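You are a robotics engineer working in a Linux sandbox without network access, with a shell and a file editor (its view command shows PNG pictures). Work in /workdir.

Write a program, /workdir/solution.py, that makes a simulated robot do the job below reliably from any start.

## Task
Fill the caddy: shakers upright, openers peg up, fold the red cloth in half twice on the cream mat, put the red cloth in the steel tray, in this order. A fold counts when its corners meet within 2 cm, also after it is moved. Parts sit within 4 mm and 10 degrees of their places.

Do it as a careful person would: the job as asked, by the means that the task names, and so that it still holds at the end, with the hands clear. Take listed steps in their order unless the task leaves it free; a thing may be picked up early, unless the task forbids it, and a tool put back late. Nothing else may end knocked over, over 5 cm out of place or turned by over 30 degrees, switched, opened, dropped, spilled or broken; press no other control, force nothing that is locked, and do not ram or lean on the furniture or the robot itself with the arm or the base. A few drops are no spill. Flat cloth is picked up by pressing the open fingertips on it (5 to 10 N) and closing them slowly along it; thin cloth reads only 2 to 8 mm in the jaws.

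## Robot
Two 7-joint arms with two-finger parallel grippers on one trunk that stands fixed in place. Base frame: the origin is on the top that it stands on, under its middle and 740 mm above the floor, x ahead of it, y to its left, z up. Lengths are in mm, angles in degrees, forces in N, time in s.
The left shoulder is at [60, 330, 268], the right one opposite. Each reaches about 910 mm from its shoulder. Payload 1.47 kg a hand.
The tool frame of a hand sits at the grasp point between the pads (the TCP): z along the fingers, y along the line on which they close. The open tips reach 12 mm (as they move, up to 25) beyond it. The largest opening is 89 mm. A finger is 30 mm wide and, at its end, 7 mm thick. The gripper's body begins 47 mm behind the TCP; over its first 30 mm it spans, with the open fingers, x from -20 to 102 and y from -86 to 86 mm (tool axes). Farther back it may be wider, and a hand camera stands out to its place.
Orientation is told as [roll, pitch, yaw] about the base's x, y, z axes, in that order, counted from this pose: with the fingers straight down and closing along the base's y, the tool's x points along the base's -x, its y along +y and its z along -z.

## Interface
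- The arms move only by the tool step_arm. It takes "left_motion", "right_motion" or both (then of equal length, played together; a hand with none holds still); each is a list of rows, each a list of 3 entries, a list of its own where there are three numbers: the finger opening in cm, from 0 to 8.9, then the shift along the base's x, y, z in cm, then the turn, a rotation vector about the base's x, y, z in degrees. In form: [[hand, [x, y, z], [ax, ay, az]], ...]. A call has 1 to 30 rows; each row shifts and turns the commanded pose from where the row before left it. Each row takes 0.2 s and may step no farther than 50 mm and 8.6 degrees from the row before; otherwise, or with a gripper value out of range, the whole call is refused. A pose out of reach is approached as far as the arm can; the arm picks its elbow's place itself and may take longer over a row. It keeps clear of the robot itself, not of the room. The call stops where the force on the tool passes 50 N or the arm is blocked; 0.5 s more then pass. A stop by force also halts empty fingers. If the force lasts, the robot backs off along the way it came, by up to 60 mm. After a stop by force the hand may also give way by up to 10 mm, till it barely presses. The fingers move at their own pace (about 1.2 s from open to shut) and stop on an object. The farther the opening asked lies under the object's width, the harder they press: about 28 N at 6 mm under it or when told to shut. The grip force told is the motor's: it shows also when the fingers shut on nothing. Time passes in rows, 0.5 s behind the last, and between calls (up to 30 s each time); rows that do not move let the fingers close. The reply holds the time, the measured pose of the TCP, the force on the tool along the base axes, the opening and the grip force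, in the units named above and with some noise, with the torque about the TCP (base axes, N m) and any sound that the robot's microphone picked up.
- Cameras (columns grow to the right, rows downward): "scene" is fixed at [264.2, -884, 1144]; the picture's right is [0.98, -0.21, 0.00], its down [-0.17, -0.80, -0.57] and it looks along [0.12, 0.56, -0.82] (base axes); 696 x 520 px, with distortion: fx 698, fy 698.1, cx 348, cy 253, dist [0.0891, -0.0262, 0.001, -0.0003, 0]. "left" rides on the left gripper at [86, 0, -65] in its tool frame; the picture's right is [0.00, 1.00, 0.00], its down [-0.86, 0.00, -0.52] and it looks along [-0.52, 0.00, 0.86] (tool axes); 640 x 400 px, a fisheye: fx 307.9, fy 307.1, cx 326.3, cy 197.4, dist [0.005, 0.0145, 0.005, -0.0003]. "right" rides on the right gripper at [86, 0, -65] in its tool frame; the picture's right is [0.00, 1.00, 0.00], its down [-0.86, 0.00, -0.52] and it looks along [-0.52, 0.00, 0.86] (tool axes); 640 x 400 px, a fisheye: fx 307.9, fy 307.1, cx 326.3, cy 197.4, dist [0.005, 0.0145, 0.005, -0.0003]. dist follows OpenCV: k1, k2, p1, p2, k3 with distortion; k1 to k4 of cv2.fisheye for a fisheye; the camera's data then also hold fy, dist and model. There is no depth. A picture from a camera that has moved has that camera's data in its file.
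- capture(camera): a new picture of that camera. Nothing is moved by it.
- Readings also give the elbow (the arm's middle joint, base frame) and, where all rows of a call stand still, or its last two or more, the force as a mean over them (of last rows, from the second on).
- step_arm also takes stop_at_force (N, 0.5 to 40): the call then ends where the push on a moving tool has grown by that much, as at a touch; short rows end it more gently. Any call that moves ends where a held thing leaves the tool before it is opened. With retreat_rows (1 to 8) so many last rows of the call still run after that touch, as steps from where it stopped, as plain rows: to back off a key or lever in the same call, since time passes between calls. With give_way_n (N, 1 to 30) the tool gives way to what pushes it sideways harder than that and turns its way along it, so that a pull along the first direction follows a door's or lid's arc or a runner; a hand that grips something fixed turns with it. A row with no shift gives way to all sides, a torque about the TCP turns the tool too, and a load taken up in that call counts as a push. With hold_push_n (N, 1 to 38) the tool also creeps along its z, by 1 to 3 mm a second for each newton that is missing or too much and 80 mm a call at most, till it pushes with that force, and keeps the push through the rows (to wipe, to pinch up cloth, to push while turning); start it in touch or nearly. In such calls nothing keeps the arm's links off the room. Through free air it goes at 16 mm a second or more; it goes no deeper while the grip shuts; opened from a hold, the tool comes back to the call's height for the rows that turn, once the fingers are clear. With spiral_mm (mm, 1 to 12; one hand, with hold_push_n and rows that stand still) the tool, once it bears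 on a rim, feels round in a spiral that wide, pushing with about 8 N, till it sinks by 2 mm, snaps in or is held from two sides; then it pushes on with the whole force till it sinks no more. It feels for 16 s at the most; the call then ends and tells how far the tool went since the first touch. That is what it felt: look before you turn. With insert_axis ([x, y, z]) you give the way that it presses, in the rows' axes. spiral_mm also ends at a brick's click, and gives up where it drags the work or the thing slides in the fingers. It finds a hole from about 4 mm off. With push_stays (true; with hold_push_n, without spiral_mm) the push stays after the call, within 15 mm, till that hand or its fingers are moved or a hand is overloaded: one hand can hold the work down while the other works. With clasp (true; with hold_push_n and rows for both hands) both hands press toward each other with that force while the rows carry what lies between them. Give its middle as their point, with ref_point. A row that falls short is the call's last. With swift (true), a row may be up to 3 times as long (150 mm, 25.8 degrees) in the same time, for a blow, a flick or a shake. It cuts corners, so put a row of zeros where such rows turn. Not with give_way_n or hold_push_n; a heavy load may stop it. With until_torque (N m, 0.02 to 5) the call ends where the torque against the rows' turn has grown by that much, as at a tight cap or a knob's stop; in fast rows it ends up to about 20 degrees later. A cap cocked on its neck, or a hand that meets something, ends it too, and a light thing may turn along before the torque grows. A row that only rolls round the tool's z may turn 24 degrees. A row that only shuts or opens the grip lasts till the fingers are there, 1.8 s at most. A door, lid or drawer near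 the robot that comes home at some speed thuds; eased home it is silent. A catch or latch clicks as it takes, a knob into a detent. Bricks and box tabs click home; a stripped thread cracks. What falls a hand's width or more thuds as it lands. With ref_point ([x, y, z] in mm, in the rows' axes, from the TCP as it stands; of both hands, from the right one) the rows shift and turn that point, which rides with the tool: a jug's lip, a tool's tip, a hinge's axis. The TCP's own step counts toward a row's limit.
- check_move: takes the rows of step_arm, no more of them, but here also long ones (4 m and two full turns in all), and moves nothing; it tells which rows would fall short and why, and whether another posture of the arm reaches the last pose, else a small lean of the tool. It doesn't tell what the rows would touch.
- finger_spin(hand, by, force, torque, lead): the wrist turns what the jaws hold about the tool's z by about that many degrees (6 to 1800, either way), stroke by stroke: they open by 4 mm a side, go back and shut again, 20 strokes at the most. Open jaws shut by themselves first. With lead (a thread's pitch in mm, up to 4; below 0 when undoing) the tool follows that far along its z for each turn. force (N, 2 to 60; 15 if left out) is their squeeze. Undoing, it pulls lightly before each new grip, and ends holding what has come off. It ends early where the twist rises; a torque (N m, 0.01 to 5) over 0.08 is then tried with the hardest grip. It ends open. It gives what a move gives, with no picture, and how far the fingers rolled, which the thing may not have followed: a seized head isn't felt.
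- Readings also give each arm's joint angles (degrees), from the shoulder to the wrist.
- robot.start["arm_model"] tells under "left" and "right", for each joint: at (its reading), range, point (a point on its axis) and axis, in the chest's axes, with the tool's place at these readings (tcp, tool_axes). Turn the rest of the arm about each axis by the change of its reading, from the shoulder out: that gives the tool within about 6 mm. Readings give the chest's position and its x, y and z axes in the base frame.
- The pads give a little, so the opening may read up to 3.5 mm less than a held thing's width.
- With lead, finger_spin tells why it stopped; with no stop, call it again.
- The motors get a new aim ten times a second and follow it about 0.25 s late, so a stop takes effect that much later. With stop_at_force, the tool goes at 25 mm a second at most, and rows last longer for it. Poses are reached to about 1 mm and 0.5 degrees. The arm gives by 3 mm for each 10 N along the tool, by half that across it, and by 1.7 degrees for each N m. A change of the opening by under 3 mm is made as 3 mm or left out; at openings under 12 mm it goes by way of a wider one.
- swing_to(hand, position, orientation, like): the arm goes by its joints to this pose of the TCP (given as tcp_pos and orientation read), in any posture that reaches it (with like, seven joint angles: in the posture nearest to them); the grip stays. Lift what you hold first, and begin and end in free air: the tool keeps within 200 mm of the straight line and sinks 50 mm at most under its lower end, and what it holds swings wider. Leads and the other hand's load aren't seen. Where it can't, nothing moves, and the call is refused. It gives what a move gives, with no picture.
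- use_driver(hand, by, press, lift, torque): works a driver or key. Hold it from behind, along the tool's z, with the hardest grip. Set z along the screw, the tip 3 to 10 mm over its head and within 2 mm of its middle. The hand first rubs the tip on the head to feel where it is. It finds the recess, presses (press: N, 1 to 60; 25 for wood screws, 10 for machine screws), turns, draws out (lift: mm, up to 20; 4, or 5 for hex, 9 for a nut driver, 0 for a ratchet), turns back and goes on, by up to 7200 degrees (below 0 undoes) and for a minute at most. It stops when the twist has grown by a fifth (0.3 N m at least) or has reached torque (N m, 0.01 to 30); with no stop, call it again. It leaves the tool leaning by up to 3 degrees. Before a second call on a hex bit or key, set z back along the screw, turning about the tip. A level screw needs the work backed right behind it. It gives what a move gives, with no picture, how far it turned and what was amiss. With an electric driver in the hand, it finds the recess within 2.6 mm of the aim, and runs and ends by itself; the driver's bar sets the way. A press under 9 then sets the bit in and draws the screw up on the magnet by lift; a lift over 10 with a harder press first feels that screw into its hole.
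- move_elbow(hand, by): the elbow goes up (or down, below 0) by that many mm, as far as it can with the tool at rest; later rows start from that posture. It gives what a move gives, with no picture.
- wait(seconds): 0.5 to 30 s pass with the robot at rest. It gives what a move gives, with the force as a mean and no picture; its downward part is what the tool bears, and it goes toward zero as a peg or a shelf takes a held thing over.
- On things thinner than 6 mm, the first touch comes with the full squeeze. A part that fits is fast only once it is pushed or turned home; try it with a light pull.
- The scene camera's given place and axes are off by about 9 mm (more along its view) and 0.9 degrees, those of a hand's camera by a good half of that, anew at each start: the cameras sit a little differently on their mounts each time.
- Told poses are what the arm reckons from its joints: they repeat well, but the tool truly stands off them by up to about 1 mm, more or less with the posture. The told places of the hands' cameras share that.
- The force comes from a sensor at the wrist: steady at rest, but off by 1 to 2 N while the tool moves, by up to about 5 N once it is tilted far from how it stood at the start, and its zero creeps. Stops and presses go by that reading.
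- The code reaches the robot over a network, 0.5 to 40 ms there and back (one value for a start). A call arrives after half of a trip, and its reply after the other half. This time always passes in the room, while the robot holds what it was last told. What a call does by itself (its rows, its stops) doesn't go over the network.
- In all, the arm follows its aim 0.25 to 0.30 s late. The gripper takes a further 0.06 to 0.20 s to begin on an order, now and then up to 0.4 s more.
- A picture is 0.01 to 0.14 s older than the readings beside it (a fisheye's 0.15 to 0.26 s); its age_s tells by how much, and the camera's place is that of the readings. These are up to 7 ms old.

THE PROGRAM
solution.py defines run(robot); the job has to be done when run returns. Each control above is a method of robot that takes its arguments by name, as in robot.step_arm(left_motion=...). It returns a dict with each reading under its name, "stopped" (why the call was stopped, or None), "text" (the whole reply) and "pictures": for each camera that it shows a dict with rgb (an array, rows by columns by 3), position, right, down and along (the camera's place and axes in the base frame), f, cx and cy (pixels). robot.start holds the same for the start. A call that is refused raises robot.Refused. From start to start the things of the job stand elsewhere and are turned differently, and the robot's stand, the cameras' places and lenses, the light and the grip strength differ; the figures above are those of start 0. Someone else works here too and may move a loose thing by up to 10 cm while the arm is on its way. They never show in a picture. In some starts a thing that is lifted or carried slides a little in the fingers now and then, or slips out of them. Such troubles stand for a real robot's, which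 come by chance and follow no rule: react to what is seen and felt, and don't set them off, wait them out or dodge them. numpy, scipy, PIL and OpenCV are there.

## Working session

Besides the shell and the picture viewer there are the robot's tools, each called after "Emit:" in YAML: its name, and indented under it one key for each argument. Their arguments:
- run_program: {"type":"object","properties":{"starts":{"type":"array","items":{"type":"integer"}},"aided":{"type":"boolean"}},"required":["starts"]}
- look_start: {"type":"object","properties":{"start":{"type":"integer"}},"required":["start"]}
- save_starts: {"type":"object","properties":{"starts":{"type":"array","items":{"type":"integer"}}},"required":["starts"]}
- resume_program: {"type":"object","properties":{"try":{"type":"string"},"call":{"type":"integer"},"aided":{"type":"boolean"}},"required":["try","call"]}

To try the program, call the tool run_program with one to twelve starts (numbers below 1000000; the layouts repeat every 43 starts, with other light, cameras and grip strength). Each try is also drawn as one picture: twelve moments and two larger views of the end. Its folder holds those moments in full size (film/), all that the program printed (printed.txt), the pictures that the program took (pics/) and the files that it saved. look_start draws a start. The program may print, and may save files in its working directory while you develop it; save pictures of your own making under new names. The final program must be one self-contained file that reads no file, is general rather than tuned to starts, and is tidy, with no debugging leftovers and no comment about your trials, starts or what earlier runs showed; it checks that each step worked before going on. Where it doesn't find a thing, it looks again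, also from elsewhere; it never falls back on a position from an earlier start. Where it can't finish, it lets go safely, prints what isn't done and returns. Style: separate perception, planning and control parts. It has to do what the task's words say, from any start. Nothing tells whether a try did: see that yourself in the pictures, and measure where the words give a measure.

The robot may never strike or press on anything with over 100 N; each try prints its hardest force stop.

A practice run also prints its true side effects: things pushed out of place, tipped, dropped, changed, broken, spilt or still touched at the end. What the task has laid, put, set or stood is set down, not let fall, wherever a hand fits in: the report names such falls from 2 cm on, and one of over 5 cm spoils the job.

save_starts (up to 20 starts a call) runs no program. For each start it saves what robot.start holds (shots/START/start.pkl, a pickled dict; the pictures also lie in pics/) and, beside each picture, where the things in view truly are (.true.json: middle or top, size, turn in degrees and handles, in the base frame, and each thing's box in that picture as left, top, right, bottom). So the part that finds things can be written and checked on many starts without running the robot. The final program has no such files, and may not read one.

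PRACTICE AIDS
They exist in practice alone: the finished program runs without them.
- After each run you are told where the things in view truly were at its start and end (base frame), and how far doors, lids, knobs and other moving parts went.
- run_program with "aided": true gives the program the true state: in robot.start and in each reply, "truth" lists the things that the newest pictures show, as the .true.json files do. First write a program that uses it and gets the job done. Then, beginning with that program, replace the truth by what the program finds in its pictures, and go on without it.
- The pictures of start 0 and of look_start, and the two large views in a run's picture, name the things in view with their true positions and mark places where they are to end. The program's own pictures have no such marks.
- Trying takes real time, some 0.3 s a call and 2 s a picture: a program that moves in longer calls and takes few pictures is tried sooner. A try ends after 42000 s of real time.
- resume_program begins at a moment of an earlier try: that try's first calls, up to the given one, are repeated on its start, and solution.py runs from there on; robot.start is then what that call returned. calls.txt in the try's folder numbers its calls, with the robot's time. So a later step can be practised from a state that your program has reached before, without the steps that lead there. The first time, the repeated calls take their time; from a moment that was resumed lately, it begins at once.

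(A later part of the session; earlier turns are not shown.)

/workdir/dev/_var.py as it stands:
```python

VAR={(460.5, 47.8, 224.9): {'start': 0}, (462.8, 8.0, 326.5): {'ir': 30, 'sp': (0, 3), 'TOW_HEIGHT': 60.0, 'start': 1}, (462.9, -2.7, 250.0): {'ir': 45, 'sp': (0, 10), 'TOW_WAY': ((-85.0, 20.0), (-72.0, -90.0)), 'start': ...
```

```bash
cd /workdir; wc -l src/*.py dev/*.py tools/*; cat src/00_head.py src/02_geometry.py src/05_things.py
```

```text
    19 src/00_head.py
    65 src/02_geometry.py
   112 src/05_things.py
   170 src/20_camera.py
   356 src/25_find.py
   228 src/30_arm.py
   203 src/35_plan.py
   249 src/37_fold.py
   132 src/40_rig.py
   128 src/50_scout.py
   186 src/60_caddy.py
   154 src/70_cloth.py
     2 dev/_var.py
    17 dev/data.py
   104 dev/e10.py
    95 dev/e5.py
   100 dev/e6.py
   106 dev/e7.py
   108 dev/e8.py
   108 dev/e9.py
    39 dev/mock.py
     9 dev/r1.py
    42 dev/r3.py
    42 dev/rig0.py
    34 dev/s1.py
    37 dev/spy.py
     4 dev/var.py
    16 tools/cam.py
    19 tools/clog.py
     7 tools/cm.py
     4 tools/ed.py
    13 tools/folds.py
     9 tools/gr.py
    22 tools/hem.py
    18 tools/load.py
    16 tools/mk.py
     3 tools/mkvar.py
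    14 tools/mont.py
    17 tools/moved.py
    28 tools/p.py
    18 tools/q.py
    21 tools/st.py
    17 tools/summ.py
     6 tools/tr.py
     3 tools/v.sh
  3100 total
"""Fill the caddy, fold the red cloth twice on the mat and put it in the tray.

Lengths are in mm, angles in degrees, forces in N; places are in the base frame.
"""
import itertools
from dataclasses import dataclass, replace
from functools import cached_property

import cv2
import numpy as np
from scipy import ndimage
from scipy.optimize import least_squares, minimize
from scipy.spatial.transform import Rotation

UP = np.array([0.0, 0.0, 1.0])


class Failure(Exception):
    """A step of the job did not work."""


# ---------------------------------------------------------------- geometry

def heading(angle):
    """Level unit vector at an angle from the base's x."""
    return np.array([np.cos(np.radians(angle)), np.sin(np.radians(angle)), 0.0])


def bearing(vector):
    return np.degrees(np.arctan2(vector[1], vector[0]))


def unit(vector):
    return vector / np.linalg.norm(vector, axis=-1, keepdims=True)


def level(point, z):
    """The point moved to height z."""
    return np.array([point[0], point[1], z], float)


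def ring(middle, radius, count):
    return middle + radius * np.array([heading(360 * k / count) for k in range(count)])


def wrap(angle):
    return (angle + 180.0) % 360.0 - 180.0


@dataclass(frozen=True)
class Pose:
    """A pose of the tool. With a positive tilt the camera's side of the hand is raised."""
    point: np.ndarray
    yaw: float
    tilt: float = 0.0
    roll: float = 0.0

    @property
    def axes(self):
        turn = Rotation.from_euler("xyz", [self.roll, self.tilt, self.yaw], degrees=True)
        return turn.as_matrix() @ np.diag([-1.0, 1.0, -1.0])

    def moved(self, shift):
        return replace(self, point=self.point + shift)

    def at_height(self, z):
        return replace(self, point=level(self.point, z))

    def carrying(self, tool_point, place):
        """The same orientation, with a point of the tool frame at the given place."""
        return replace(self, point=place - self.axes @ tool_point)

    def to_base(self, tool_points):
        return tool_points @ self.axes.T + self.point

    def to_tool(self, points):
        return (points - self.point) @ self.axes

    def towards(self, other, share):
        ends = [(p.point, p.yaw, p.tilt, p.roll) for p in (self, other)]
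        return Pose(*(a + share * (b - a) for a, b in zip(*ends)))

    def turn_to(self, other):
        return Rotation.from_matrix(other.axes @ self.axes.T).as_rotvec(degrees=True)


# ---------------------------------------------------------------- the things of the job

@dataclass(frozen=True)
class Kind:
    """A round part. Its axis runs from its foot to its head: a cap or a peg."""
    name: str
    colours: tuple           # that its body may show
    radius: float
    length: float
    body: float              # length from the foot to the head
    head_radius: float
    head_colour: str


SALT = Kind("salt shaker", ("cream", "steel"), 18.0, 74.0, 62.0, 18.0, "steel")
MINT = Kind("mint shaker", ("mint",), 14.5, 74.0, 62.0, 14.5, "steel")
SPICE = Kind("spice shaker", ("spice",), 23.0, 74.0, 62.0, 23.0, "steel")
OPENER = Kind("opener", ("orange",), 10.0, 82.0, 55.0, 5.5, "orange")

CAP_HOLES_HEIGHT = 75.0      # of the holes in a shaker's cap, over its foot
CADDY_SIZE = (260.0, 66.0)
CADDY_TOP = 32.0
CADDY_FLOOR = 6.0
# Each hole of the caddy: its part, its place along the caddy and its radius.
HOLES = ((SALT, -100.0, 19.2), (OPENER, -50.0, 11.0), (MINT, -3.0, 15.8),
         (OPENER, 44.0, 11.0), (SPICE, 98.0, 24.2))
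MAT_SIZE = (440.0, 326.0)
MAT_TOP = 4.0
TRAY_SIZE = (270.0, 210.0)
TRAY_RIM = 20.0
TRAY_FLOOR = 4.0
CLOTH_SIZE = (383.0, 283.0)
CLOTH_TOP = 5.5


@dataclass(frozen=True)
class Placed:
    """A level thing: its middle and the direction of its long side."""
    middle: np.ndarray
    angle: float

    def at(self, along, across=0.0):
        along, across = np.asarray(along)[..., None], np.asarray(across)[..., None]
        return self.middle + along * heading(self.angle) + across * heading(self.angle + 90)

    def corners(self, size):
        return self.at(*(np.array([[-1, 1, 1, -1], [-1, -1, 1, 1]]) * np.array(size)[:, None] / 2))

    def local(self, points):
        return (points - self.middle) @ np.array([heading(self.angle), heading(self.angle + 90)]).T


@dataclass(frozen=True)
class Part:
    kind: Kind
    foot: np.ndarray
    axis: np.ndarray

    @property
    def upright(self):
        return self.axis[2] > 0.7

    @property
    def in_caddy(self):
        return self.upright and self.foot[2] == CADDY_FLOOR

    @property
    def middle(self):
        return self.foot + self.axis * self.kind.length / 2

    def circle(self, along, radius, count):
        """Points round the axis, at a distance from the foot."""
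        aside = heading(bearing(self.axis) + 90)
        return self.foot + ring(UP * along, radius, count) @ np.array([aside, np.cross(self.axis, aside), self.axis])

    def shifted(self, shift, turn):
        """The part moved, and turned about the upright through its middle."""
        axis = Rotation.from_euler("z", turn, degrees=True).apply(self.axis)
        return Part(self.kind, self.middle + shift - axis * self.kind.length / 2, axis)

    def held_in(self, pose):
        """The part in the tool frame, centred by the jaws."""
        return Part(self.kind, pose.to_tool(self.foot) * (1, 0, 1), unit(self.axis @ pose.axes * (1, 0, 1)))

    def carried_by(self, pose):
        """A part of the tool frame in the base frame."""
        return Part(self.kind, pose.to_base(self.foot), pose.axes @ self.axis)


def seated(caddy, hole):
    """The part of a hole, as it is to stand there."""
    return Part(HOLES[hole][0], level(caddy.at(HOLES[hole][1]), CADDY_FLOOR), UP)


@dataclass(frozen=True)
class Cloth:
    """The cloth's outline from above. Along the mat, its corners are: near right, far right, far left, near left."""
    corners: np.ndarray

    @property
    def middle(self):
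        return self.corners.mean(axis=0)

    @property
    def sides(self):
        """The lengths of its sides, in two pairs of (along the mat, across it)."""
        return np.linalg.norm(np.roll(self.corners, -1, axis=0) - self.corners, axis=1).reshape(2, 2)

    def measures(self, size, tolerance):
        return abs(self.sides - size).max() < tolerance
```

```bash
cd /workdir; cat src/37_fold.py
```

```text
# ---------------------------------------------------------------- planning: the cloth

SIDES = ("right", "left")
READY = 180.0            # height of the TCP at which a hand gets ready
CLOTH_HOVER = 120.0
LET_GO = 25.0            # the opening at which the fingers leave the cloth
ELBOW_LEANS = (0, 15, -15, 30, -30, 45, -45, -55)
PACKET = np.array(CLOTH_SIZE) / 2           # the size of the cloth when folded twice
# Where the first crease may come to lie, from the mat's middle.
CREASE_ALONG = (120.0, 90.0, 150.0, 180.0, 60.0)
CREASE_ACROSS = 10.0
CREASE_INSETS = {"right": 15.0, "left": 28.0}
CREASE_LEADS = {"right": -1.5, "left": 5.0}  # of the pinches ahead of the line that halves the cloth
HEM_INSETS = {"right": 21.0, "left": 171.0}
HEM_SPREADS = {"right": 0.0, "left": 0.0}
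HEM_HELD = 30.0          # how much of the hem the fingers take in
HEM_LEAN = 15.0
HEM_BRUSH = 18.0
CORNER_HELD = 35.0
TOW_HEIGHT = 35.0
TRAIL = 140.0            # how far behind the fingers the towed packet pivots
# In the tray's axes: the way of the fingers, and their place when the packet lies in the middle.
TOW_WAY = ((-65.0, 20.0), (-50.0, -95.0))
BERTH = (71.0, -55.0)


@dataclass(frozen=True)
class Pinch:
    """How the fingers take up the cloth. At an edge, one of them stands `depth` inside it while
    the other, on which the hand leans, sweeps in from outside."""
    opening: float
    force: float
    depth: float = 0.0
    lean: float = 0.0


CREASE_PINCH = Pinch(48.0, 7.0)
HEM_PINCH = Pinch(46.0, 6.0, 36.0, 4.0)
CORNER_PINCH = Pinch(50.0, 5.0, 42.0, 8.0)


@dataclass(frozen=True)
class Stroke:
    """What one hand does with the cloth."""
    start: Pose                  # with the open fingertips just over the cloth
    sweep: np.ndarray            # the direction toward the finger that stands still, or zeros
    lift: np.ndarray             # the first shift with the cloth in the fingers
    carry: list
    lay: list
    leave: list
    ready: Pose = None
    joints: np.ndarray = None    # the posture at `ready`

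    def aimed(self, shift):
        """The stroke with the place where it lays the cloth shifted."""
        return replace(self, lay=[pose.moved(shift) for pose in self.lay],
                       leave=[pose.moved(shift) for pose in self.leave])


def tips_at(place, height, yaw, lean=np.zeros(3)):
    """The pose with the shut fingertips at a height over a place. The wrist leans along `lean`,
    a level vector in degrees."""
    turn = Rotation.from_rotvec(np.cross(UP, lean), degrees=True) * Rotation.from_euler("z", yaw, degrees=True)
    roll, tilt, turned = turn.as_euler("xyz", degrees=True)
    return Pose(place, yaw + wrap(turned - yaw), tilt, roll).carrying(UP * tip_reach(0), level(place, height))


def edge_start(edge, course, yaw, pinch, height, lean=np.zeros(3)):
    """The pose from which the fingers sweep an edge inward along a course."""
    ahead = heading(course)
    return tips_at(edge + ahead * (pinch.depth - pinch.opening / 2), height, yaw, lean - ahead * pinch.lean)


def crease_strokes(side, cloth, goal):
    """Strokes for the first fold. Both hands pinch up the line that halves the cloth and lift it
    until the halves hang side by side; then they lay it down at the goal, with the crease ahead."""
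    right, left = cloth.corners[:2].mean(axis=0), cloth.corners[2:].mean(axis=0)
    line, outward = Placed((right + left) / 2, bearing(left - right) - 90), 1 if side == "left" else -1
    lead, across = CREASE_LEADS[side], outward * (np.linalg.norm(left - right) / 2 - CREASE_INSETS[side])
    flap = PACKET[0]
    for turn in (-90 * outward, 90 * outward):
        def tips(ahead, height, lean=0.0):
            return tips_at(goal.at(lead + ahead, across), height, goal.angle + turn, heading(goal.angle) * lean)

        yield Stroke(tips_at(line.at(lead, across), 10.0, line.angle + turn), np.zeros(3), UP * 32,
                     carry=[tips(-flap - 35, flap + 15), tips(-flap, flap - 15), tips(-20, 22, 15)],
                     lay=[tips(0, 14, 15)], leave=[tips(25, 34, 15), tips(25, CLOTH_HOVER)])


def hem_strokes(side, cloth):
    """Strokes for the second fold. Both hands sweep up the hem on the right and bring it over
    in an arc to the hem on the left."""
    near, far, _, opposite = cloth.corners
    course, width = bearing(opposite - near), np.linalg.norm(opposite - near)
    ahead, edge = heading(course), near + unit(far - near) * HEM_INSETS[side]
    yaw, radius = course + (90 if side == "left" else -90), 0.89 * (PACKET[1] - HEM_HELD)
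    low = FINGER_HALF_WIDTH * np.sin(np.radians(HEM_SPREADS[side]))
    # Where room is short, the wrist leans away from the other hand, and the left one less ahead.
    for spread, share in ((0.0, 1.0), (12.0, 1.0 if side == "right" else 0.2)):
        def tips(along, height, lean):
            aside = HEM_SPREADS[side] + spread * min(height / 80, 1)
            return tips_at(edge + ahead * along, height + low, yaw, ahead * lean * share - heading(yaw) * aside)

        arc = [tips(width / 2 - radius * np.cos(np.radians(angle)), 8 + radius * np.sin(np.radians(angle)),
                    max(angle - 60, 0) / 75 * HEM_LEAN) for angle in (35, 60, 90, 115, 135)]
        yield Stroke(edge_start(edge, course, yaw, HEM_PINCH, 11.0 + low, -heading(yaw) * HEM_SPREADS[side]),
                     ahead, ahead * 6 + UP * 27, arc,
                     lay=[tips(width - HEM_HELD - 8, 34, HEM_LEAN), tips(width - HEM_HELD, 15, HEM_LEAN)],
                     leave=[tips(width + 12, HEM_BRUSH, 0), tips(width + 12, CLOTH_HOVER, 0)])


def packet_of(cloth):
    """The pivot of the twice folded cloth, with the course from there to its closed corner."""
    diagonal = Placed(cloth.corners[1], bearing(cloth.corners[1] - cloth.corners[3]))
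    return replace(diagonal, middle=diagonal.at(-CORNER_HELD - TRAIL))


def trailing(packet, place):
    """The packet after a short pull of the fingers to a place."""
    course = packet.angle + wrap(bearing(place - packet.middle) - packet.angle)
    return Placed(level(place, 0) - heading(course) * TRAIL, course)


def entering(packet, tray):
    """The stages of the packet while it is drawn over the tray's rim."""
    stages = [packet]
    for goal in TOW_WAY:
        start = stages[-1].at(TRAIL)
        if (count := int((tray.local(start)[1] - goal[1]) / 30)) > 0:
            for place in np.linspace(start, tray.at(*goal), count + 1)[1:]:
                stages.append(trailing(stages[-1], place))
    return stages


def berthing(packet, tray):
    """The stages of the packet while it is swung about its pivot, to lie as square in the tray as it can."""
    along, across = tray.local(packet.middle)
    along = np.clip(along + (across - BERTH[1]) * PACKET[0] / PACKET[1], BERTH[0] - 20, BERTH[0] + 18)
    end = trailing(packet, tray.at(along, BERTH[1]))
    return [Placed(*stage) for stage in zip(np.linspace(packet.middle, end.middle, 5), np.linspace(packet.angle, end.angle, 5))]


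def towing(arm, packet, height=None, beyond=0.0):
    """The pose that holds the packet by its closed corner. Far out, the wrist leans back, for more
    reach and to keep the camera off the wall."""
    place = packet.at(TRAIL + beyond)
    back = level(arm.shoulder - place, 0)
    lean = np.interp(np.linalg.norm(back), (500, 600, 700, 800), (0, 16, 22, 38))
    return tips_at(place, height or TOW_HEIGHT, packet.angle - 80, unit(back) * lean)


def berthed(stroke, arm, packet, tray):
    """The stroke with an end that lays the packet into the tray."""
    stages = berthing(packet, tray)
    return replace(stroke, lay=[*(towing(arm, stage, 35.0) for stage in stages), towing(arm, stages[-1], 26.0, 3.0)],
                   leave=[towing(arm, stages[-1], 50.0, 9.0), towing(arm, stages[-1], CLOTH_HOVER, -30.0)])


def tow_stroke(arm, cloth, tray):
    """The stroke that draws the packet into the tray by its closed corner, where no layer can stay behind."""
    stages = entering(packet_of(cloth), tray)
    start = edge_start(cloth.corners[1], stages[0].angle + 180, stages[0].angle - 90, CORNER_PINCH, 19.0)
    stroke = Stroke(start, -heading(stages[0].angle), UP * 20, [towing(arm, stage) for stage in stages], [], [])
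    return berthed(stroke, arm, stages[-1], tray)


def postures_along(arm, joints, poses):
    """The poses and the postures halfway along and at the end of each leg, or None if the arm does not get through."""
    way, path = [], []
    for start, goal in zip(poses, poses[1:]):
        halfway = start.towards(goal, 0.5)
        for steps in (straight(start, halfway), straight(halfway, goal)):
            if len(followed := arm.follow(joints, steps)) < len(steps):
                return None
            joints = followed[-1]
            way, path = [*way, steps[-1]], [*path, joints]
    return way, path


def rehearse(arm, room, stroke, elbow_lean, aside):
    """The stroke with a pose to get ready in, its cost and the balls that cover the arm along it;
    None if the arm cannot do it with its elbow leaning so."""
    start, joints = stroke.start, arm.leaning(stroke.start, elbow_lean)
    if joints is None or arm.slack(joints) < 4:
        return None
    ready = Pose(level(start.point + aside, READY), start.yaw + arm.sense * (joints[6] - np.clip(joints[6], -100, 100)))
    back = postures_along(arm, joints, [start, start.at_height(CLOTH_HOVER), ready])
    on = back and postures_along(arm, joints, [start, *stroke.carry, *stroke.lay, *stroke.leave])
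    if on is None:
        return None
    way, path = back[0][::-1] + on[0], np.array(back[1][::-1] + on[1])
    if abs(path[0, 2]) > 90:     # the same postures with the shoulder's joints the other way round, as the arm arrives
        path[:, :3] = path[:, :3] * (1, -1, 1) + np.copysign(180, path[0, 2]) * np.array([1, 0, -1])
    slack, gap = arm.slack(path).min(), clearances(arm, room, way, path, LET_GO).min()
    if slack < 4 or gap < 4:
        return None
    cost = abs(elbow_lean) / 30 + max(15 - slack, 0) / 4 + max(12 - abs(path[:, 5]).min(), 0) / 4
    balls = np.concatenate([placed_balls(way, hand_balls(LET_GO)), arm.link_balls(path) + (0, 0, 0, 8)], axis=1)
    return replace(stroke, ready=arm.wound(ready, path[0]), joints=path[0]), cost, balls


def apart(balls, others):
    gaps = np.linalg.norm(balls[:, :, None, :3] - others[:, None, :, :3], axis=-1)
    return (gaps - balls[:, :, None, 3] - others[:, None, :, 3]).min()


def plan_hands(arms, room, strokes_for):
    """The best pair of strokes in which the arms keep clear of each other, and its cost; None if
    there is none. strokes_for(side) gives the strokes that a hand may use, the preferred one first."""
    choices = []
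    for side, turn in zip(SIDES, (-90, 90)):
        aside = heading(room.mat.angle + turn) * 60
        choices.append([(found[0], found[1] + rank, found[2]) for rank, stroke in enumerate(strokes_for(side))
                        for lean in ELBOW_LEANS if (found := rehearse(arms[side], room, stroke, lean, aside))])
        if not choices[-1]:
            return None, np.inf
    best, least = None, np.inf
    for (right, right_cost, right_balls), (left, left_cost, left_balls) in itertools.product(*choices):
        if right_cost + left_cost < least and (gap := apart(right_balls, left_balls)) > -5:
            if (cost := right_cost + left_cost + max(10 - gap, 0) / 4) < least:
                best, least = {"right": right, "left": left}, cost
    return best, least


def plan_second_fold(arms, room, cloth):
    return plan_hands(arms, room, lambda side: hem_strokes(side, cloth))


def plan_first_fold(arms, room, cloth):
    """The strokes of a first fold that leaves room for the second, or None; and the middle of the folded cloth."""
    best, least = (None, None), np.inf
    for along in CREASE_ALONG:
        goal = Placed(room.mat.at(along, CREASE_ACROSS), room.mat.angle)
        folded = Cloth(replace(goal, middle=goal.at(-PACKET[0] / 2)).corners((PACKET[0], CLOTH_SIZE[1])))
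        strokes, cost = plan_hands(arms, room, lambda side: crease_strokes(side, cloth, goal))
        if cost < least and (cost := cost + plan_second_fold(arms, room, folded)[1]) < least:
            best, least = (strokes, folded.middle), cost
        if least < 4.5:
            break
    return best


def plan_tow(arm, room, cloth):
    """The stroke of the right hand that brings the packet into the tray, or None."""
    stroke = tow_stroke(arm, cloth, room.tray)
    choices = [rehearse(arm, replace(room, tray=None), stroke, lean, np.zeros(3)) for lean in ELBOW_LEANS]
    return min(filter(None, choices), key=lambda choice: choice[1], default=[None])[0]
```

```bash
cd /workdir; cat src/70_cloth.py; cat dev/r3.py dev/var.py dev/build.sh
```

```text
# ---------------------------------------------------------------- control: the cloth

@dataclass(frozen=True)
class Shape:
    """How the cloth lies after so many folds, and how it is best looked at."""
    size: tuple
    height: float
    distance: float
    turn: float          # of the hand, from the mat's long side


SHAPES = (Shape(CLOTH_SIZE, CLOTH_TOP, 410.0, 90.0), Shape((PACKET[0], CLOTH_SIZE[1]), 8.0, 350.0, 0.0),
          Shape(tuple(PACKET), 11.0, 300.0, 90.0))


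class ClothFolder:
    """Folds the cloth twice with both hands and draws it into the tray with the right one."""

    def __init__(self, rig, scout):
        self.rig, self.scout, self.room = rig, scout, scout.room
        self.cloth = None
        self.strokes = {}                      # of the hands that are at the cloth
        self.near = scout.room.mat.middle      # where the cloth is expected

    def measure(self, folds):
        """Looks at the cloth, which is expected to be folded so many times."""
        shape, angle = SHAPES[folds], self.room.mat.angle
        near = level(self.near, shape.height)
        pictures = [self.scout.look_at(near, shape.distance, angle + shape.turn + np.array([0, 180, -15, 15, 165, 195]), (12,))]
        round_about = Placed(near, angle).corners(np.array(shape.size) * 0.7)
        self.cloth = self.scout.search(pictures, lambda seen: find_cloth(seen, near, angle), "the cloth", round_about)
        self.near = self.cloth.middle
        print("  cloth", len(pictures), self.room.mat.local(self.cloth.corners).round(1).tolist(), self.cloth.sides.round(1).tolist())
        return pictures

    def repeat(self, step, folds, done, what):
        """Tries a step on the cloth, which has so many folds, until done() tells that it worked."""
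        for _ in range(4):
            try:
                step()
            except Failure as failure:
                print(f"! Trying again, because {failure}.")
                self.let_go()
            self.withdraw()
            self.measure(min(folds + 1, 2))
            if done():
                return
            if not self.cloth.measures(SHAPES[folds].size, 35):
                raise Failure(f"{what}: it lies askew")
        raise Failure(what)

    def fold_twice(self):
        self.measure(0)
        self.repeat(self.first_fold, 0, lambda: self.cloth.measures(SHAPES[1].size, 20), "the cloth did not fold in half")
        self.repeat(self.second_fold, 1, lambda: self.cloth.measures(SHAPES[2].size, 20), "the cloth did not fold again")

    def put_in_tray(self):
        self.repeat(self.tow, 2, self.in_tray, "the cloth did not get into the tray")

    def in_tray(self):
        return (abs(self.room.tray.local(self.cloth.corners)) < np.array(TRAY_SIZE) / 2 + 5).all()

    def move(self, strokes, path_of, step, still=0):
        self.rig.move({side: path_of(stroke) for side, stroke in strokes.items()}, step=step, still=still)

    def take(self, strokes, pinch, corners):
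        """Brings the hands to the cloth, finds some of its corners again, pinches it and lifts it a little."""
        rig = self.rig
        if strokes is None:
            raise Failure("the hands cannot get at the cloth")
        for side, stroke in strokes.items():
            rig.travel(side, self.room, stroke.ready, stroke.joints, pinch.opening + 10)
        self.strokes = strokes
        self.move(strokes, lambda stroke: [stroke.start.at_height(CLOTH_HOVER), stroke.start.moved(UP * 40)], 45.0, still=1)
        shift = cloth_shift(self.scout.look(), self.cloth, corners)
        print("  shift", None if shift is None else shift.round(1))
        if shift is None or np.linalg.norm(shift) > 14:
            raise Failure("the cloth has moved")
        rig.move({side: [stroke.start.moved(shift)] for side, stroke in strokes.items()}, pinch.opening, step=14.0)
        self.note("pre")
        rig.pinch({side: stroke.sweep for side, stroke in strokes.items()}, pinch.force)
        rig.nudge({side: stroke.lift for side, stroke in strokes.items()}, 3)
        self.note("lift")
        if min(rig.width(side) for side in strokes) < 1.0:
            raise Failure("the fingers did not catch the cloth")

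    def lay(self, strokes):
        """Lays the cloth down, lets it go and lifts the hands."""
        self.move(strokes, lambda stroke: stroke.lay, 20.0)
        self.note("laid")
        self.rig.grip(strokes, LET_GO)
        self.move(strokes, lambda stroke: stroke.leave[:1], 14.0)
        self.move(strokes, lambda stroke: stroke.leave[1:], 35.0)

    def let_go(self):
        """Lowers what the hands may hold, opens them and lifts them clear."""
        rig = self.rig
        if holding := [side for side in SIDES if rig.opening[side] == 0]:
            rig.move({side: [rig.pose(side).at_height(45.0)] for side in holding}, step=15.0)
            rig.grip(holding, LET_GO)
        if low := [side for side in SIDES if rig.pose(side).point[2] < CLOTH_HOVER]:
            rig.nudge({side: UP * (CLOTH_HOVER + 25 - rig.pose(side).point[2]) for side in low}, 5)

    def withdraw(self):
        """Takes the hands back to where they got ready, with their elbows upright, and parks the left one."""
        rig, strokes, self.strokes = self.rig, self.strokes, {}
        if any(abs(stroke.joints[2]) > 10 or side == "left" for side, stroke in strokes.items()):
            self.move(strokes, lambda stroke: [stroke.start.at_height(CLOTH_HOVER + 25), stroke.ready], 49.0)
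            for side, stroke in strokes.items():
                rig.settle(side, rig.arms[side].postures([stroke.ready])[0][0])
        if np.linalg.norm(rig.pose("left").point - PARK.point) > 20:
            (posture,), _ = rig.arms["left"].postures([PARK])
            rig.travel("left", self.room, rig.arms["left"].wound(PARK, posture), posture)

    def first_fold(self):
        strokes, middle = plan_first_fold(self.rig.arms, self.room, self.cloth)
        self.take(strokes, CREASE_PINCH, (0, 1))
        self.near = middle
        self.move(strokes, lambda stroke: stroke.carry, 28.0)
        self.lay(strokes)

    def second_fold(self):
        strokes, _ = plan_second_fold(self.rig.arms, self.room, self.cloth)
        self.take(strokes, HEM_PINCH, (0,))
        self.move(strokes, lambda stroke: stroke.carry, 28.0, still=1)
        shift = cloth_shift(self.scout.look(), self.cloth, (3,))
        self.note("top", shift=shift)
        self.near = (self.cloth.middle + self.cloth.corners[2:].mean(axis=0)) / 2
        self.lay({side: stroke.aimed(0.0 if shift is None else shift) for side, stroke in strokes.items()})

    def find_tray(self):
        room = self.room
        pictures = [self.scout.look_at(level(room.tray.middle, 0), 380.0)]
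        room.tray = self.scout.search(pictures, lambda seen: find_sheet(seen, ["steel"], TRAY_SIZE, TRAY_RIM - 2), "the tray")

    def tow(self):
        """Draws the packet over the tray's rim, sees by its stripes how it then lies and swings it into place."""
        arm, tray = self.rig.arms["right"], self.room.tray
        stroke = plan_tow(arm, self.room, self.cloth)
        self.take(stroke and {"right": stroke}, CORNER_PINCH, (1,))
        self.near = tray.middle
        self.rig.move({"right": stroke.carry}, step=40.0, still=1)
        packet = entering(packet_of(self.cloth), tray)[-1]
        stripes = stripes_angle(self.scout.look(), level(packet.at(TRAIL / 2), 15.0), packet.angle + bearing(PACKET))
        self.note("tow", packet=packet, stripes=stripes)
        if stripes is not None:
            held = Placed(packet.at(TRAIL), stripes - bearing(PACKET))
            packet = replace(held, middle=held.at(-TRAIL))
        self.lay({"right": berthed(stroke, arm, packet, tray)})

    def note(self, tag, **values):
        pass


class DevFolder(ClothFolder):
    S=[]
    def truth(self):
        t=[t for t in SPY.truth if t['name']=='red cloth']
        return t[0] if t else None
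    def record(self,tag,**values):
        room,rig=self.room,self.rig; t=self.truth(); e=dict(tag=tag,n=SPY.n,w=[rig.width(s) for s in SIDES],tips=[room.mat.local(rig.pose(s).to_base(UP*25)) for s in SIDES],poses=[vars(rig.pose(s)) for s in SIDES],time=rig.state['time'],
            mat=vars(room.mat),tray=vars(room.tray),seen_cloth=self.cloth and self.cloth.corners,**{k:(vars(v) if isinstance(v,Placed) else v) for k,v in values.items()})
        if t:
            o=np.array(t['own_corners'],float); e.update(c=room.mat.local(o),z=o[:,2],t=t,hull=room.mat.local(np.array(t['corners'],float)))
            print('  TRUE',tag,np.c_[e['c'],e['z']].round().astype(int).tolist(),'top',t['top_z'])
        self.S.append(e); pickle.dump(dict(v=VARIANT,S=self.S),open('stages.pkl','wb'))
    def measure(self,folds):
        r=super().measure(folds); self.record(f'm{folds}'); return r
    def note(self,tag,**values):
        if tag in('lift','laid'): self.scout.shoot()
        if tag=='lift' and len([e for e in self.S if e['tag']=='m1'])>0 and self.rig.opening['left']==0: self.rig.robot.capture(camera='left'); self.scout.shoot()
        self.record(tag,**values)
def single_fold(arms,room,cloth):
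    found=[f for st in list(hem_strokes('right',cloth))[:1] for lean in ELBOW_LEANS if (f:=rehearse(arms['right'],room,st,lean,np.zeros(3)))]
    if not found: return None,np.inf
    f=min(found,key=lambda f:f[1]); return {'right':f[0]},f[1]
def run(robot):
    global VARIANT
    VARIANT=v=VAR.get(tuple(robot.start['left_tcp_pos']),{}); print(v)
    for k,x in v.items():
        if k=='hem': globals()['HEM_PINCH']=Pinch(x[0]+x[3],x[2],x[0],x[1])
        elif k=='corner': globals()['CORNER_PINCH']=Pinch(x[0]+8,x[2],x[0],x[1])
        elif k=='ir': HEM_INSETS['right']=x
        elif k=='sp': HEM_SPREADS.update(right=x[0],left=x[1])
        elif k=='single': globals()['plan_second_fold']=single_fold
        elif k!='start': assert k in globals(); globals()[k]=x
    rig = Rig(robot); scout = Scout(rig)
    def parts(pictures):
        scout.room.caddy=find_caddy(pictures); scout.room.loose=tuple(p for kind in (SALT,MINT,SPICE) for p in find_parts(pictures,kind,scout.room.floor)[:1])
    scout.find_parts=parts
    scout.survey()
    pickle.dump((scout.mount, scout.table), open('mount.pkl','wb'))
    f=DevFolder(rig,scout); f.fold_twice(); f.put_in_tray()
    print('Done', rig.state['time'])
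import pickle,sys
def write(table,out='/workdir/dev/_var.py'):
    V={tuple(pickle.load(open(f'/workdir/shots/{s}/start.pkl','rb'))['left_tcp_pos']):dict(v,start=s) for s,v in table.items()}
    assert len(V)==len(table); open(out,'w').write('\nVAR='+repr(V)+'\n'); print(list(table))
#!/bin/bash
# build.sh run-file : dev build
cd /workdir; cat $(ls src/*.py | grep -v 90_) "$@" dev/spy.py > solution.py; python3 -c "import ast;ast.parse(open('solution.py').read())"
```

```bash
cd /workdir; cat src/30_arm.py src/40_rig.py
```

```text
# ---------------------------------------------------------------- planning: the arm and the room

CAMERA = np.array([86.0, 0.0, -65.0])       # in the tool frame
CAMERA_AXES = np.array([[0.0, 1, 0], [-0.86, 0, -0.52], [-0.52, 0, 0.86]]).T   # right, down, along
CAMERA_LEAN = 31.0                          # the tilt at which the camera looks straight down
WRIST = np.array([0.0, 0.0, -247.0])
FINGER_HALF_WIDTH = 15.0
WIDEST = 89.0                               # opening of the fingers
BASE_RADIUS = 66.0
MAST_RADIUS = 50.0                          # the robot's post, at the base's origin


def tip_reach(opening):
    """How far the fingertips reach beyond the TCP."""
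    return 25.0 - 13.0 * (opening / WIDEST) ** 2.4


def hand_balls(opening):
    """Balls (x, y, z, radius) in the tool frame that cover the hand and the wrist."""
    tip, half = tip_reach(opening), opening / 2
    balls = [(0, 0, z, 48) for z in (-150, -200, -247)] + [(58, 0, -105, 14)]
    for side in (-1, 1):
        balls += [(x, side * (half + 4), tip - back, 4) for x in (-11, 0, 11) for back in (4, 14, 24)]
        balls += [(x, side * (half + 8), tip - back, 9) for x in (-7, 7) for back in (35, 48)]
        balls += [(x, side * (half + 21), tip - 66, 13) for x in (-5, 5)]
        balls += [(0, side * (half + 24), -66, 20), (0, side * 20, -68, 27), (0, side * 20, -110, 34),
                  (-45, side * 10, -98, 24), (86, side * 10, -74, 22)]
    return np.array(balls, float)


def part_balls(part):
    """Balls (x, y, z, radius) that stand for a part."""
    rims = [part.circle(along, part.kind.radius - 4, 8) for along in np.linspace(4, part.kind.length - 4, 4)]
    return np.c_[np.concatenate(rims), np.full(32, 4.0)]


class Arm:
    """The kinematics of one arm. Joint angles may come in batches, one posture a row."""

    def __init__(self, start, side):
        model, chest = start["arm_model"][side], np.array(start["chest position"])
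        self.zero = np.array(model["at"])
        self.limits = np.array(model["range"])
        self.points = np.array(model["point"]) + chest
        self.axes = unit(np.array(model["axis"]))
        self.tcp = np.array(model["tcp"]) + chest
        self.tool = np.array(model["tool_axes"]).T
        self.shoulder = self.points[0]
        self.sense = np.sign(self.axes[0, 2])

    def frames(self, joints):
        """The joints' points and axes, the TCP and the tool's axes."""
        turn, shift = np.tile(np.eye(3), (len(joints), 1, 1)), np.zeros((len(joints), 3))
        points, axes = [], []
        for point, axis, angle in zip(self.points, self.axes, np.radians(joints - self.zero).T):
            points.append(turn @ point + shift)
            axes.append(turn @ axis)
            turn = turn @ Rotation.from_rotvec(angle[:, None] * axis).as_matrix()
            shift = points[-1] - turn @ point
        return np.stack(points, 1), np.stack(axes, 1), turn @ self.tcp + shift, turn @ self.tool

    def _solve(self, joints, poses, free, rounds):
        """The least change of the free joints that reaches the poses, and whether it does."""
        goals, goal_axes = np.array([p.point for p in poses]), np.array([p.axes for p in poses])
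        for _ in range(rounds):
            points, axes, tcp, tool = self.frames(joints)
            slopes = np.concatenate([np.cross(axes, tcp[:, None] - points) / 1000, axes], axis=2) * free[:, None]
            turn = Rotation.from_matrix(goal_axes @ tool.transpose(0, 2, 1)).as_rotvec()
            error = np.concatenate([(goals - tcp) / 1000, turn], axis=1)
            pull = np.linalg.solve(slopes.transpose(0, 2, 1) @ slopes + 1e-5 * np.eye(6), error[..., None])
            step = np.degrees(slopes @ pull)[..., 0]
            joints = joints + step * np.minimum(1, 20 / (abs(step).max(axis=1, keepdims=True) + 1e-9))
        return joints, np.linalg.norm(error, axis=1) < 2e-3

    def slack(self, joints):
        """How far the postures are from the nearest joint limit."""
        return np.minimum(joints - self.limits[:, 0], self.limits[:, 1] - joints).min(axis=-1)

    def azimuth(self, pose):
        return bearing(pose.to_base(WRIST) - self.shoulder)

    def wound(self, pose, joints):
        """The pose with its yaw counted in whole turns as the wrist stands in that posture."""
        expected = self.azimuth(pose) + 180 - self.sense * joints[6]
        return replace(pose, yaw=expected + wrap(pose.yaw - expected))

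    def postures(self, poses, swing=0.0):
        """The elbow-up postures for the poses and their slack, which is -1 out of reach.
        `swing` is the angle of the third joint, which leans the elbow aside."""
        seeds = np.array([[self.sense * self.azimuth(p) - swing, -15, swing, 135, 0, 60,
                           self.sense * wrap(180 + self.azimuth(p) - p.yaw)] for p in poses])
        joints, reached = self._solve(seeds, poses, np.array([1.0, 1, 0, 1, 1, 1, 1]), 30)
        joints[:, 6] = wrap(joints[:, 6])
        return joints, np.where(reached, self.slack(joints), -1.0)

    def leaning(self, pose, lean):
        """The posture for a pose in which the upper arm leans to its left by about that angle, or None."""
        (joints,), _ = self.postures([pose])
        turn = np.degrees(np.arctan(lean / (joints[1] or 1.0)))
        joints[:3] += self.sense * turn, np.copysign(np.hypot(joints[1], lean), joints[1]) - joints[1], -self.sense * turn
        (joints,), (reached,) = self._solve(joints[None], [pose], np.array([1.0, 0, 1, 1, 1, 1, 1]), 12)
        joints[6] = wrap(joints[6])
        return joints if reached else None

    def follow(self, joints, poses):
        """The postures that the arm takes along closely spaced poses, as far as it gets."""
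        path = []
        for pose in poses:
            (joints,), (reached,) = self._solve(joints[None], [pose], np.ones(7), 4)
            if not reached or self.slack(joints) < 2:
                break
            path.append(joints)

    def arc(self, start, goal, step=40.0):
        """Closely spaced poses from start to goal on which the wrist goes round the shoulder."""
        spokes = [level(pose.to_base(WRIST) - self.shoulder, 0) for pose in (start, goal)]
        radii, angles = np.linalg.norm(spokes, axis=1), [bearing(spoke) for spoke in spokes]

        def at(share):
            pose = start.towards(goal, share)
            spoke = heading(np.interp(share, (0, 1), angles)) * np.interp(share, (0, 1), radii)
            return pose.carrying(WRIST, self.shoulder + spoke).at_height(pose.point[2])

        length = np.linalg.norm(np.diff([at(share).point for share in np.linspace(0, 1, 9)], axis=0), axis=1).sum()
        return [at(share) for share in np.linspace(0, 1, 1 + row_count(start, goal, length / step))[1:]]

    def link_balls(self, joints):
        """Balls along the upper arm and the forearm, for each posture."""
        points = self.frames(joints)[0]
        chain = [points[:, a] + share * (points[:, b] - points[:, a])
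                 for a, b in ((1, 2), (3, 5)) for share in (0.0, 0.25, 0.5, 0.75, 1.0)]
        radii = np.tile([62.0, 55, 50, 50, 55, 55, 50, 45, 45, 48], (len(joints), 1))
        return np.dstack([np.stack(chain, 1), radii])


def row_count(start, goal, least=1.0, turn=8.0):
    """How many rows the turn from start to goal takes, or `least` if that is more."""
    angle = np.hypot(goal.tilt - start.tilt, abs(goal.yaw - start.yaw) + abs(goal.roll - start.roll))
    return int(np.ceil(max(least, angle / turn, 1.0)))


def straight(start, goal, step=40.0):
    count = row_count(start, goal, np.linalg.norm(goal.point - start.point) / step)
    return [start.towards(goal, k / count) for k in range(1, count + 1)]


def outside(*excesses):
    """The distance from a solid, given how far points lie beyond each of its pairs of faces."""
    excesses = np.array(np.broadcast_arrays(*excesses))
    return np.linalg.norm(np.maximum(excesses, 0), axis=0) + np.minimum(excesses.max(axis=0), 0)


@dataclass
class Room:
    """What is known of the table. `filled` holds the numbers of the caddy's filled holes;
    with an `allowance` the things count as that much smaller."""
    mat: Placed = None
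    wall: Placed = None
    tray: Placed = None
    caddy: Placed = None
    loose: tuple = ()
    filled: frozenset = frozenset()
    allowance: float = 0.0

    @property
    def seated(self):
        return [seated(self.caddy, hole) for hole in self.filled]

    def without(self, part):
        return replace(self, loose=tuple(other for other in self.loose if other is not part))

    def floor(self, points):
        """The height on which a part would rest at the points."""
        boxes = ((self.mat, MAT_SIZE, MAT_TOP), (self.tray, TRAY_SIZE, TRAY_FLOOR), (self.caddy, CADDY_SIZE, CADDY_TOP))
        return np.max([top * (abs(box.local(points)) < np.array(size) / 2).all(axis=-1)
                       for box, size, top in boxes], axis=0)

    def inland(self, point):
        """How far at least a point is from the table's edge, going by what stands on the table."""
        corners = np.concatenate([self.mat.corners(MAT_SIZE), self.tray.corners(TRAY_SIZE),
                                  self.caddy.corners(CADDY_SIZE)])
        return cv2.pointPolygonTest(cv2.convexHull(corners[:, :2].astype(np.float32)), point[:2].tolist(), True)

    def bare(self, part):
        """Whether a part would rest on the bare table there, with room round it."""
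        balls = part_balls(part)
        off_mat = (abs(self.mat.local(balls[:, :3])) > np.array(MAT_SIZE) / 2 + 8).any(axis=1).all()
        return off_mat and self.inland(part.middle) > 25 and self.gaps(balls * (1, 1, 0, 1) + (0, 0, 10, 0), steep=10.0) > 20

    def gaps(self, balls, steep=1.0):
        """The least distance of each set of balls from the things in the room. Heights over the
        table, the mat and the caddy count `steep` times, for the fingers may come close to these."""
        points, radii = balls[..., :3], balls[..., 3] - self.allowance

        def over(top):
            return (points[..., 2] - radii - top) * steep + radii

        gaps = [over(0.0), np.hypot(points[..., 0], points[..., 1]) - MAST_RADIUS]
        if self.wall is not None:
            gaps.append(-self.wall.local(points)[..., 0] - 20)
        for box, size, height in ((self.mat, MAT_SIZE, over(MAT_TOP)), (self.caddy, CADDY_SIZE, over(CADDY_TOP)),
                                  (self.tray, TRAY_SIZE, points[..., 2] - TRAY_RIM)):
            if box is not None:
                beyond = abs(box.local(points)) - np.array(size) / 2
                gaps.append(outside(beyond[..., 0], beyond[..., 1], height))
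        for part in (*self.loose, *self.seated):
            along = (points - part.middle) @ part.axis
            aside = np.linalg.norm(points - part.middle - along[..., None] * part.axis, axis=-1)
            gaps.append(outside(abs(along) - part.kind.length / 2, aside - part.kind.radius))
        return (np.min(gaps, axis=0) - radii).min(axis=-1)


def placed_balls(poses, balls):
    """Balls of the tool frame in the base frame, one set a pose."""
    return np.array([np.c_[pose.to_base(balls[:, :3]), balls[:, 3]] for pose in poses])


def clearances(arm, room, poses, joints, opening):
    """For each pose: how clear the hand and the arm are of the room and of the robot itself."""
    hand, links = placed_balls(poses, hand_balls(opening)), arm.link_balls(joints)
    spoke = hand[..., :3] - arm.shoulder
    base = outside(np.hypot(spoke[..., 0], spoke[..., 1]) - BASE_RADIUS, spoke[..., 2]) - hand[..., 3]
    upper = links[:, None, :5] - hand[:, :, None] * (1, 1, 1, -1)
    own = np.minimum(base.min(axis=1), (np.linalg.norm(upper[..., :3], axis=-1) - upper[..., 3]).min(axis=(1, 2)))
    return np.min([room.gaps(hand, steep=6.0), room.gaps(links[:, 2:]), own], axis=0)


# ---------------------------------------------------------------- control: the arms

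class Rig:
    """The two arms. A path is a list of poses; `paths` holds one of equal length for each hand."""

    def __init__(self, robot):
        self.robot = robot
        self.state = robot.start
        self.arms = {side: Arm(robot.start, side) for side in SIDES}
        self.opening = {side: min(self.width(side), WIDEST) for side in SIDES}

    def joints(self, side):
        return np.array(self.state[f"{side}_joint angles"], float)

    def width(self, side):
        return self.state[f"{side}_width"]

    def pose(self, side):
        roll, tilt, yaw = self.state[f"{side}_orientation"]
        pose = Pose(np.array(self.state[f"{side}_tcp_pos"], float), yaw, tilt, roll)
        return self.arms[side].wound(pose, self.joints(side))

    def _call(self, control, **arguments):
        try:
            self.state = getattr(self.robot, control)(**arguments)
        except self.robot.Refused as refusal:
            raise Failure(f"a move was refused: {refusal}") from refusal
        return self.state["stopped"]

    def _row(self, side, start=None, goal=None):
        if start is None:
            return [self.opening[side] / 10, [0.0] * 3, [0.0] * 3]
        return [self.opening[side] / 10, ((goal.point - start.point) / 10).tolist(), start.turn_to(goal).tolist()]

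    def _rows(self, paths, step):
        rows, poses = {side: [] for side in paths}, {side: self.pose(side) for side in paths}
        for goals in zip(*paths.values()):
            goals = {side: replace(goal, yaw=poses[side].yaw + wrap(goal.yaw - poses[side].yaw))
                     for side, goal in zip(paths, goals)}
            count = max(row_count(poses[side], goal, np.linalg.norm(goal.point - poses[side].point) / step, 8.5)
                        for side, goal in goals.items())
            for side, goal in goals.items():
                between = [poses[side].towards(goal, k / count) for k in range(count + 1)]
                rows[side] += [self._row(side, *pair) for pair in zip(between, between[1:])]
            poses = goals
        return rows

    def _play(self, rows, **options):
        """Plays rows, 30 a call; tells why they were stopped, if they were."""
        for first in range(0, len(next(iter(rows.values()))), 30):
            motions = {f"{side}_motion": rows[side][first:first + 30] for side in rows}
            if stopped := self._call("step_arm", **motions, **options):
                return stopped
        return None

    def move(self, paths, opening=None, step=49.0, still=0):
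        """Moves through the free air and checks that the hands got there."""
        if opening is not None:
            self.opening.update(dict.fromkeys(paths, opening))
        rows = self._rows(paths, step)
        if stopped := self._play({side: rows[side] + [self._row(side)] * still for side in rows}):
            raise Failure(f"a move was stopped: {stopped}")
        for side, path in paths.items():
            pose = self.pose(side)
            if np.linalg.norm(pose.point - path[-1].point) > 12 or np.linalg.norm(pose.turn_to(path[-1])) > 5:
                raise Failure(f"the {side} hand fell short of its goal")

    def rise(self, side, height):
        pose = self.pose(side)
        if pose.point[2] < height - 5:
            self.move({side: [pose.at_height(height)]}, step=35.0)

    def feel(self, side, path, force, step=5.0):
        """Moves slowly until the hand meets something; tells whether it did."""
        return self._play(self._rows({side: path}, step), stop_at_force=force) is not None

    def nudge(self, shifts, count):
        """Shifts the hands from where they were last told to be, in so many rows."""
        rows = {side: [[self.opening[side] / 10, (shift / count / 10).tolist(), [0.0] * 3]] * count
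                for side, shift in shifts.items()}
        if stopped := self._play(rows):
            raise Failure(f"a move was stopped: {stopped}")

    def pinch(self, sweeps, force):
        """Presses the open fingertips down and shuts them slowly. A hand with a sweep's direction
        goes along it, so that the finger on that side stands still."""
        rows = {}
        for side, sweep in sweeps.items():
            opening = self.opening[side]
            openings = [opening] * 5 + [*np.linspace(opening, 13, 1 + int(np.ceil((opening - 13) / 4)))[1:], 0.0, 0.0]
            shifts = [*(-np.diff(openings[:-2], prepend=opening) / 2), 2.0, 2.0]
            # A row without any shift would last until the fingers are there.
            rows[side] = [[width / 10, ((sweep * shift + UP * 0.01 * (shift > 0)) / 10).tolist(), [0.0] * 3]
                          for width, shift in zip(openings, shifts)]
            self.opening[side] = 0.0
        if stopped := self._play(rows, hold_push_n=force):
            raise Failure(f"a pinch was stopped: {stopped}")
        self.nudge(dict.fromkeys(sweeps, UP * 0.3), 2)

    def grip(self, sides, opening):
        self.opening.update(dict.fromkeys(sides, opening))
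        self._play({side: [self._row(side)] for side in sides})

    def swing(self, side, pose, posture):
        if stopped := self._call("swing_to", hand=side, position=pose.point.tolist(), like=posture.tolist(),
                                 orientation=[float(wrap(angle)) for angle in (pose.roll, pose.tilt, pose.yaw)]):
            raise Failure(f"a move was stopped: {stopped}")

    def settle(self, side, posture):
        """Brings the arm into a posture while the tool stays where it is; in stages, if that is far."""
        pose, joints = self.pose(side), self.joints(side)
        if abs(joints - posture).max() > 10:
            for swing in np.linspace(joints[2], posture[2], 2 + int(abs(joints - posture)[:3].max() / 40))[1:-1]:
                (between,), (slack,) = self.arms[side].postures([pose], swing)
                if slack > 3:
                    self.swing(side, pose, between)
            self.swing(side, pose, posture)

    def travel(self, side, room, goal, posture, opening=None):
        """Goes round everything in the room to a pose, and ends there in the given posture."""
        arm = self.arms[side]
        way = plan_travel(arm, room, self.pose(side), self.joints(side), goal, max(self.opening[side], opening or 0))
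        if way is None:
            raise Failure(f"the {side} hand has no clear way")
        while len(arm.follow(self.joints(side), way)) < len(way) > 4:
            self.settle(side, arm.postures([self.pose(side)])[0][0])
            self.move({side: way[:4]})
            way = way[4:]
        self.move({side: way}, opening, still=1)
        self.settle(side, posture)
```

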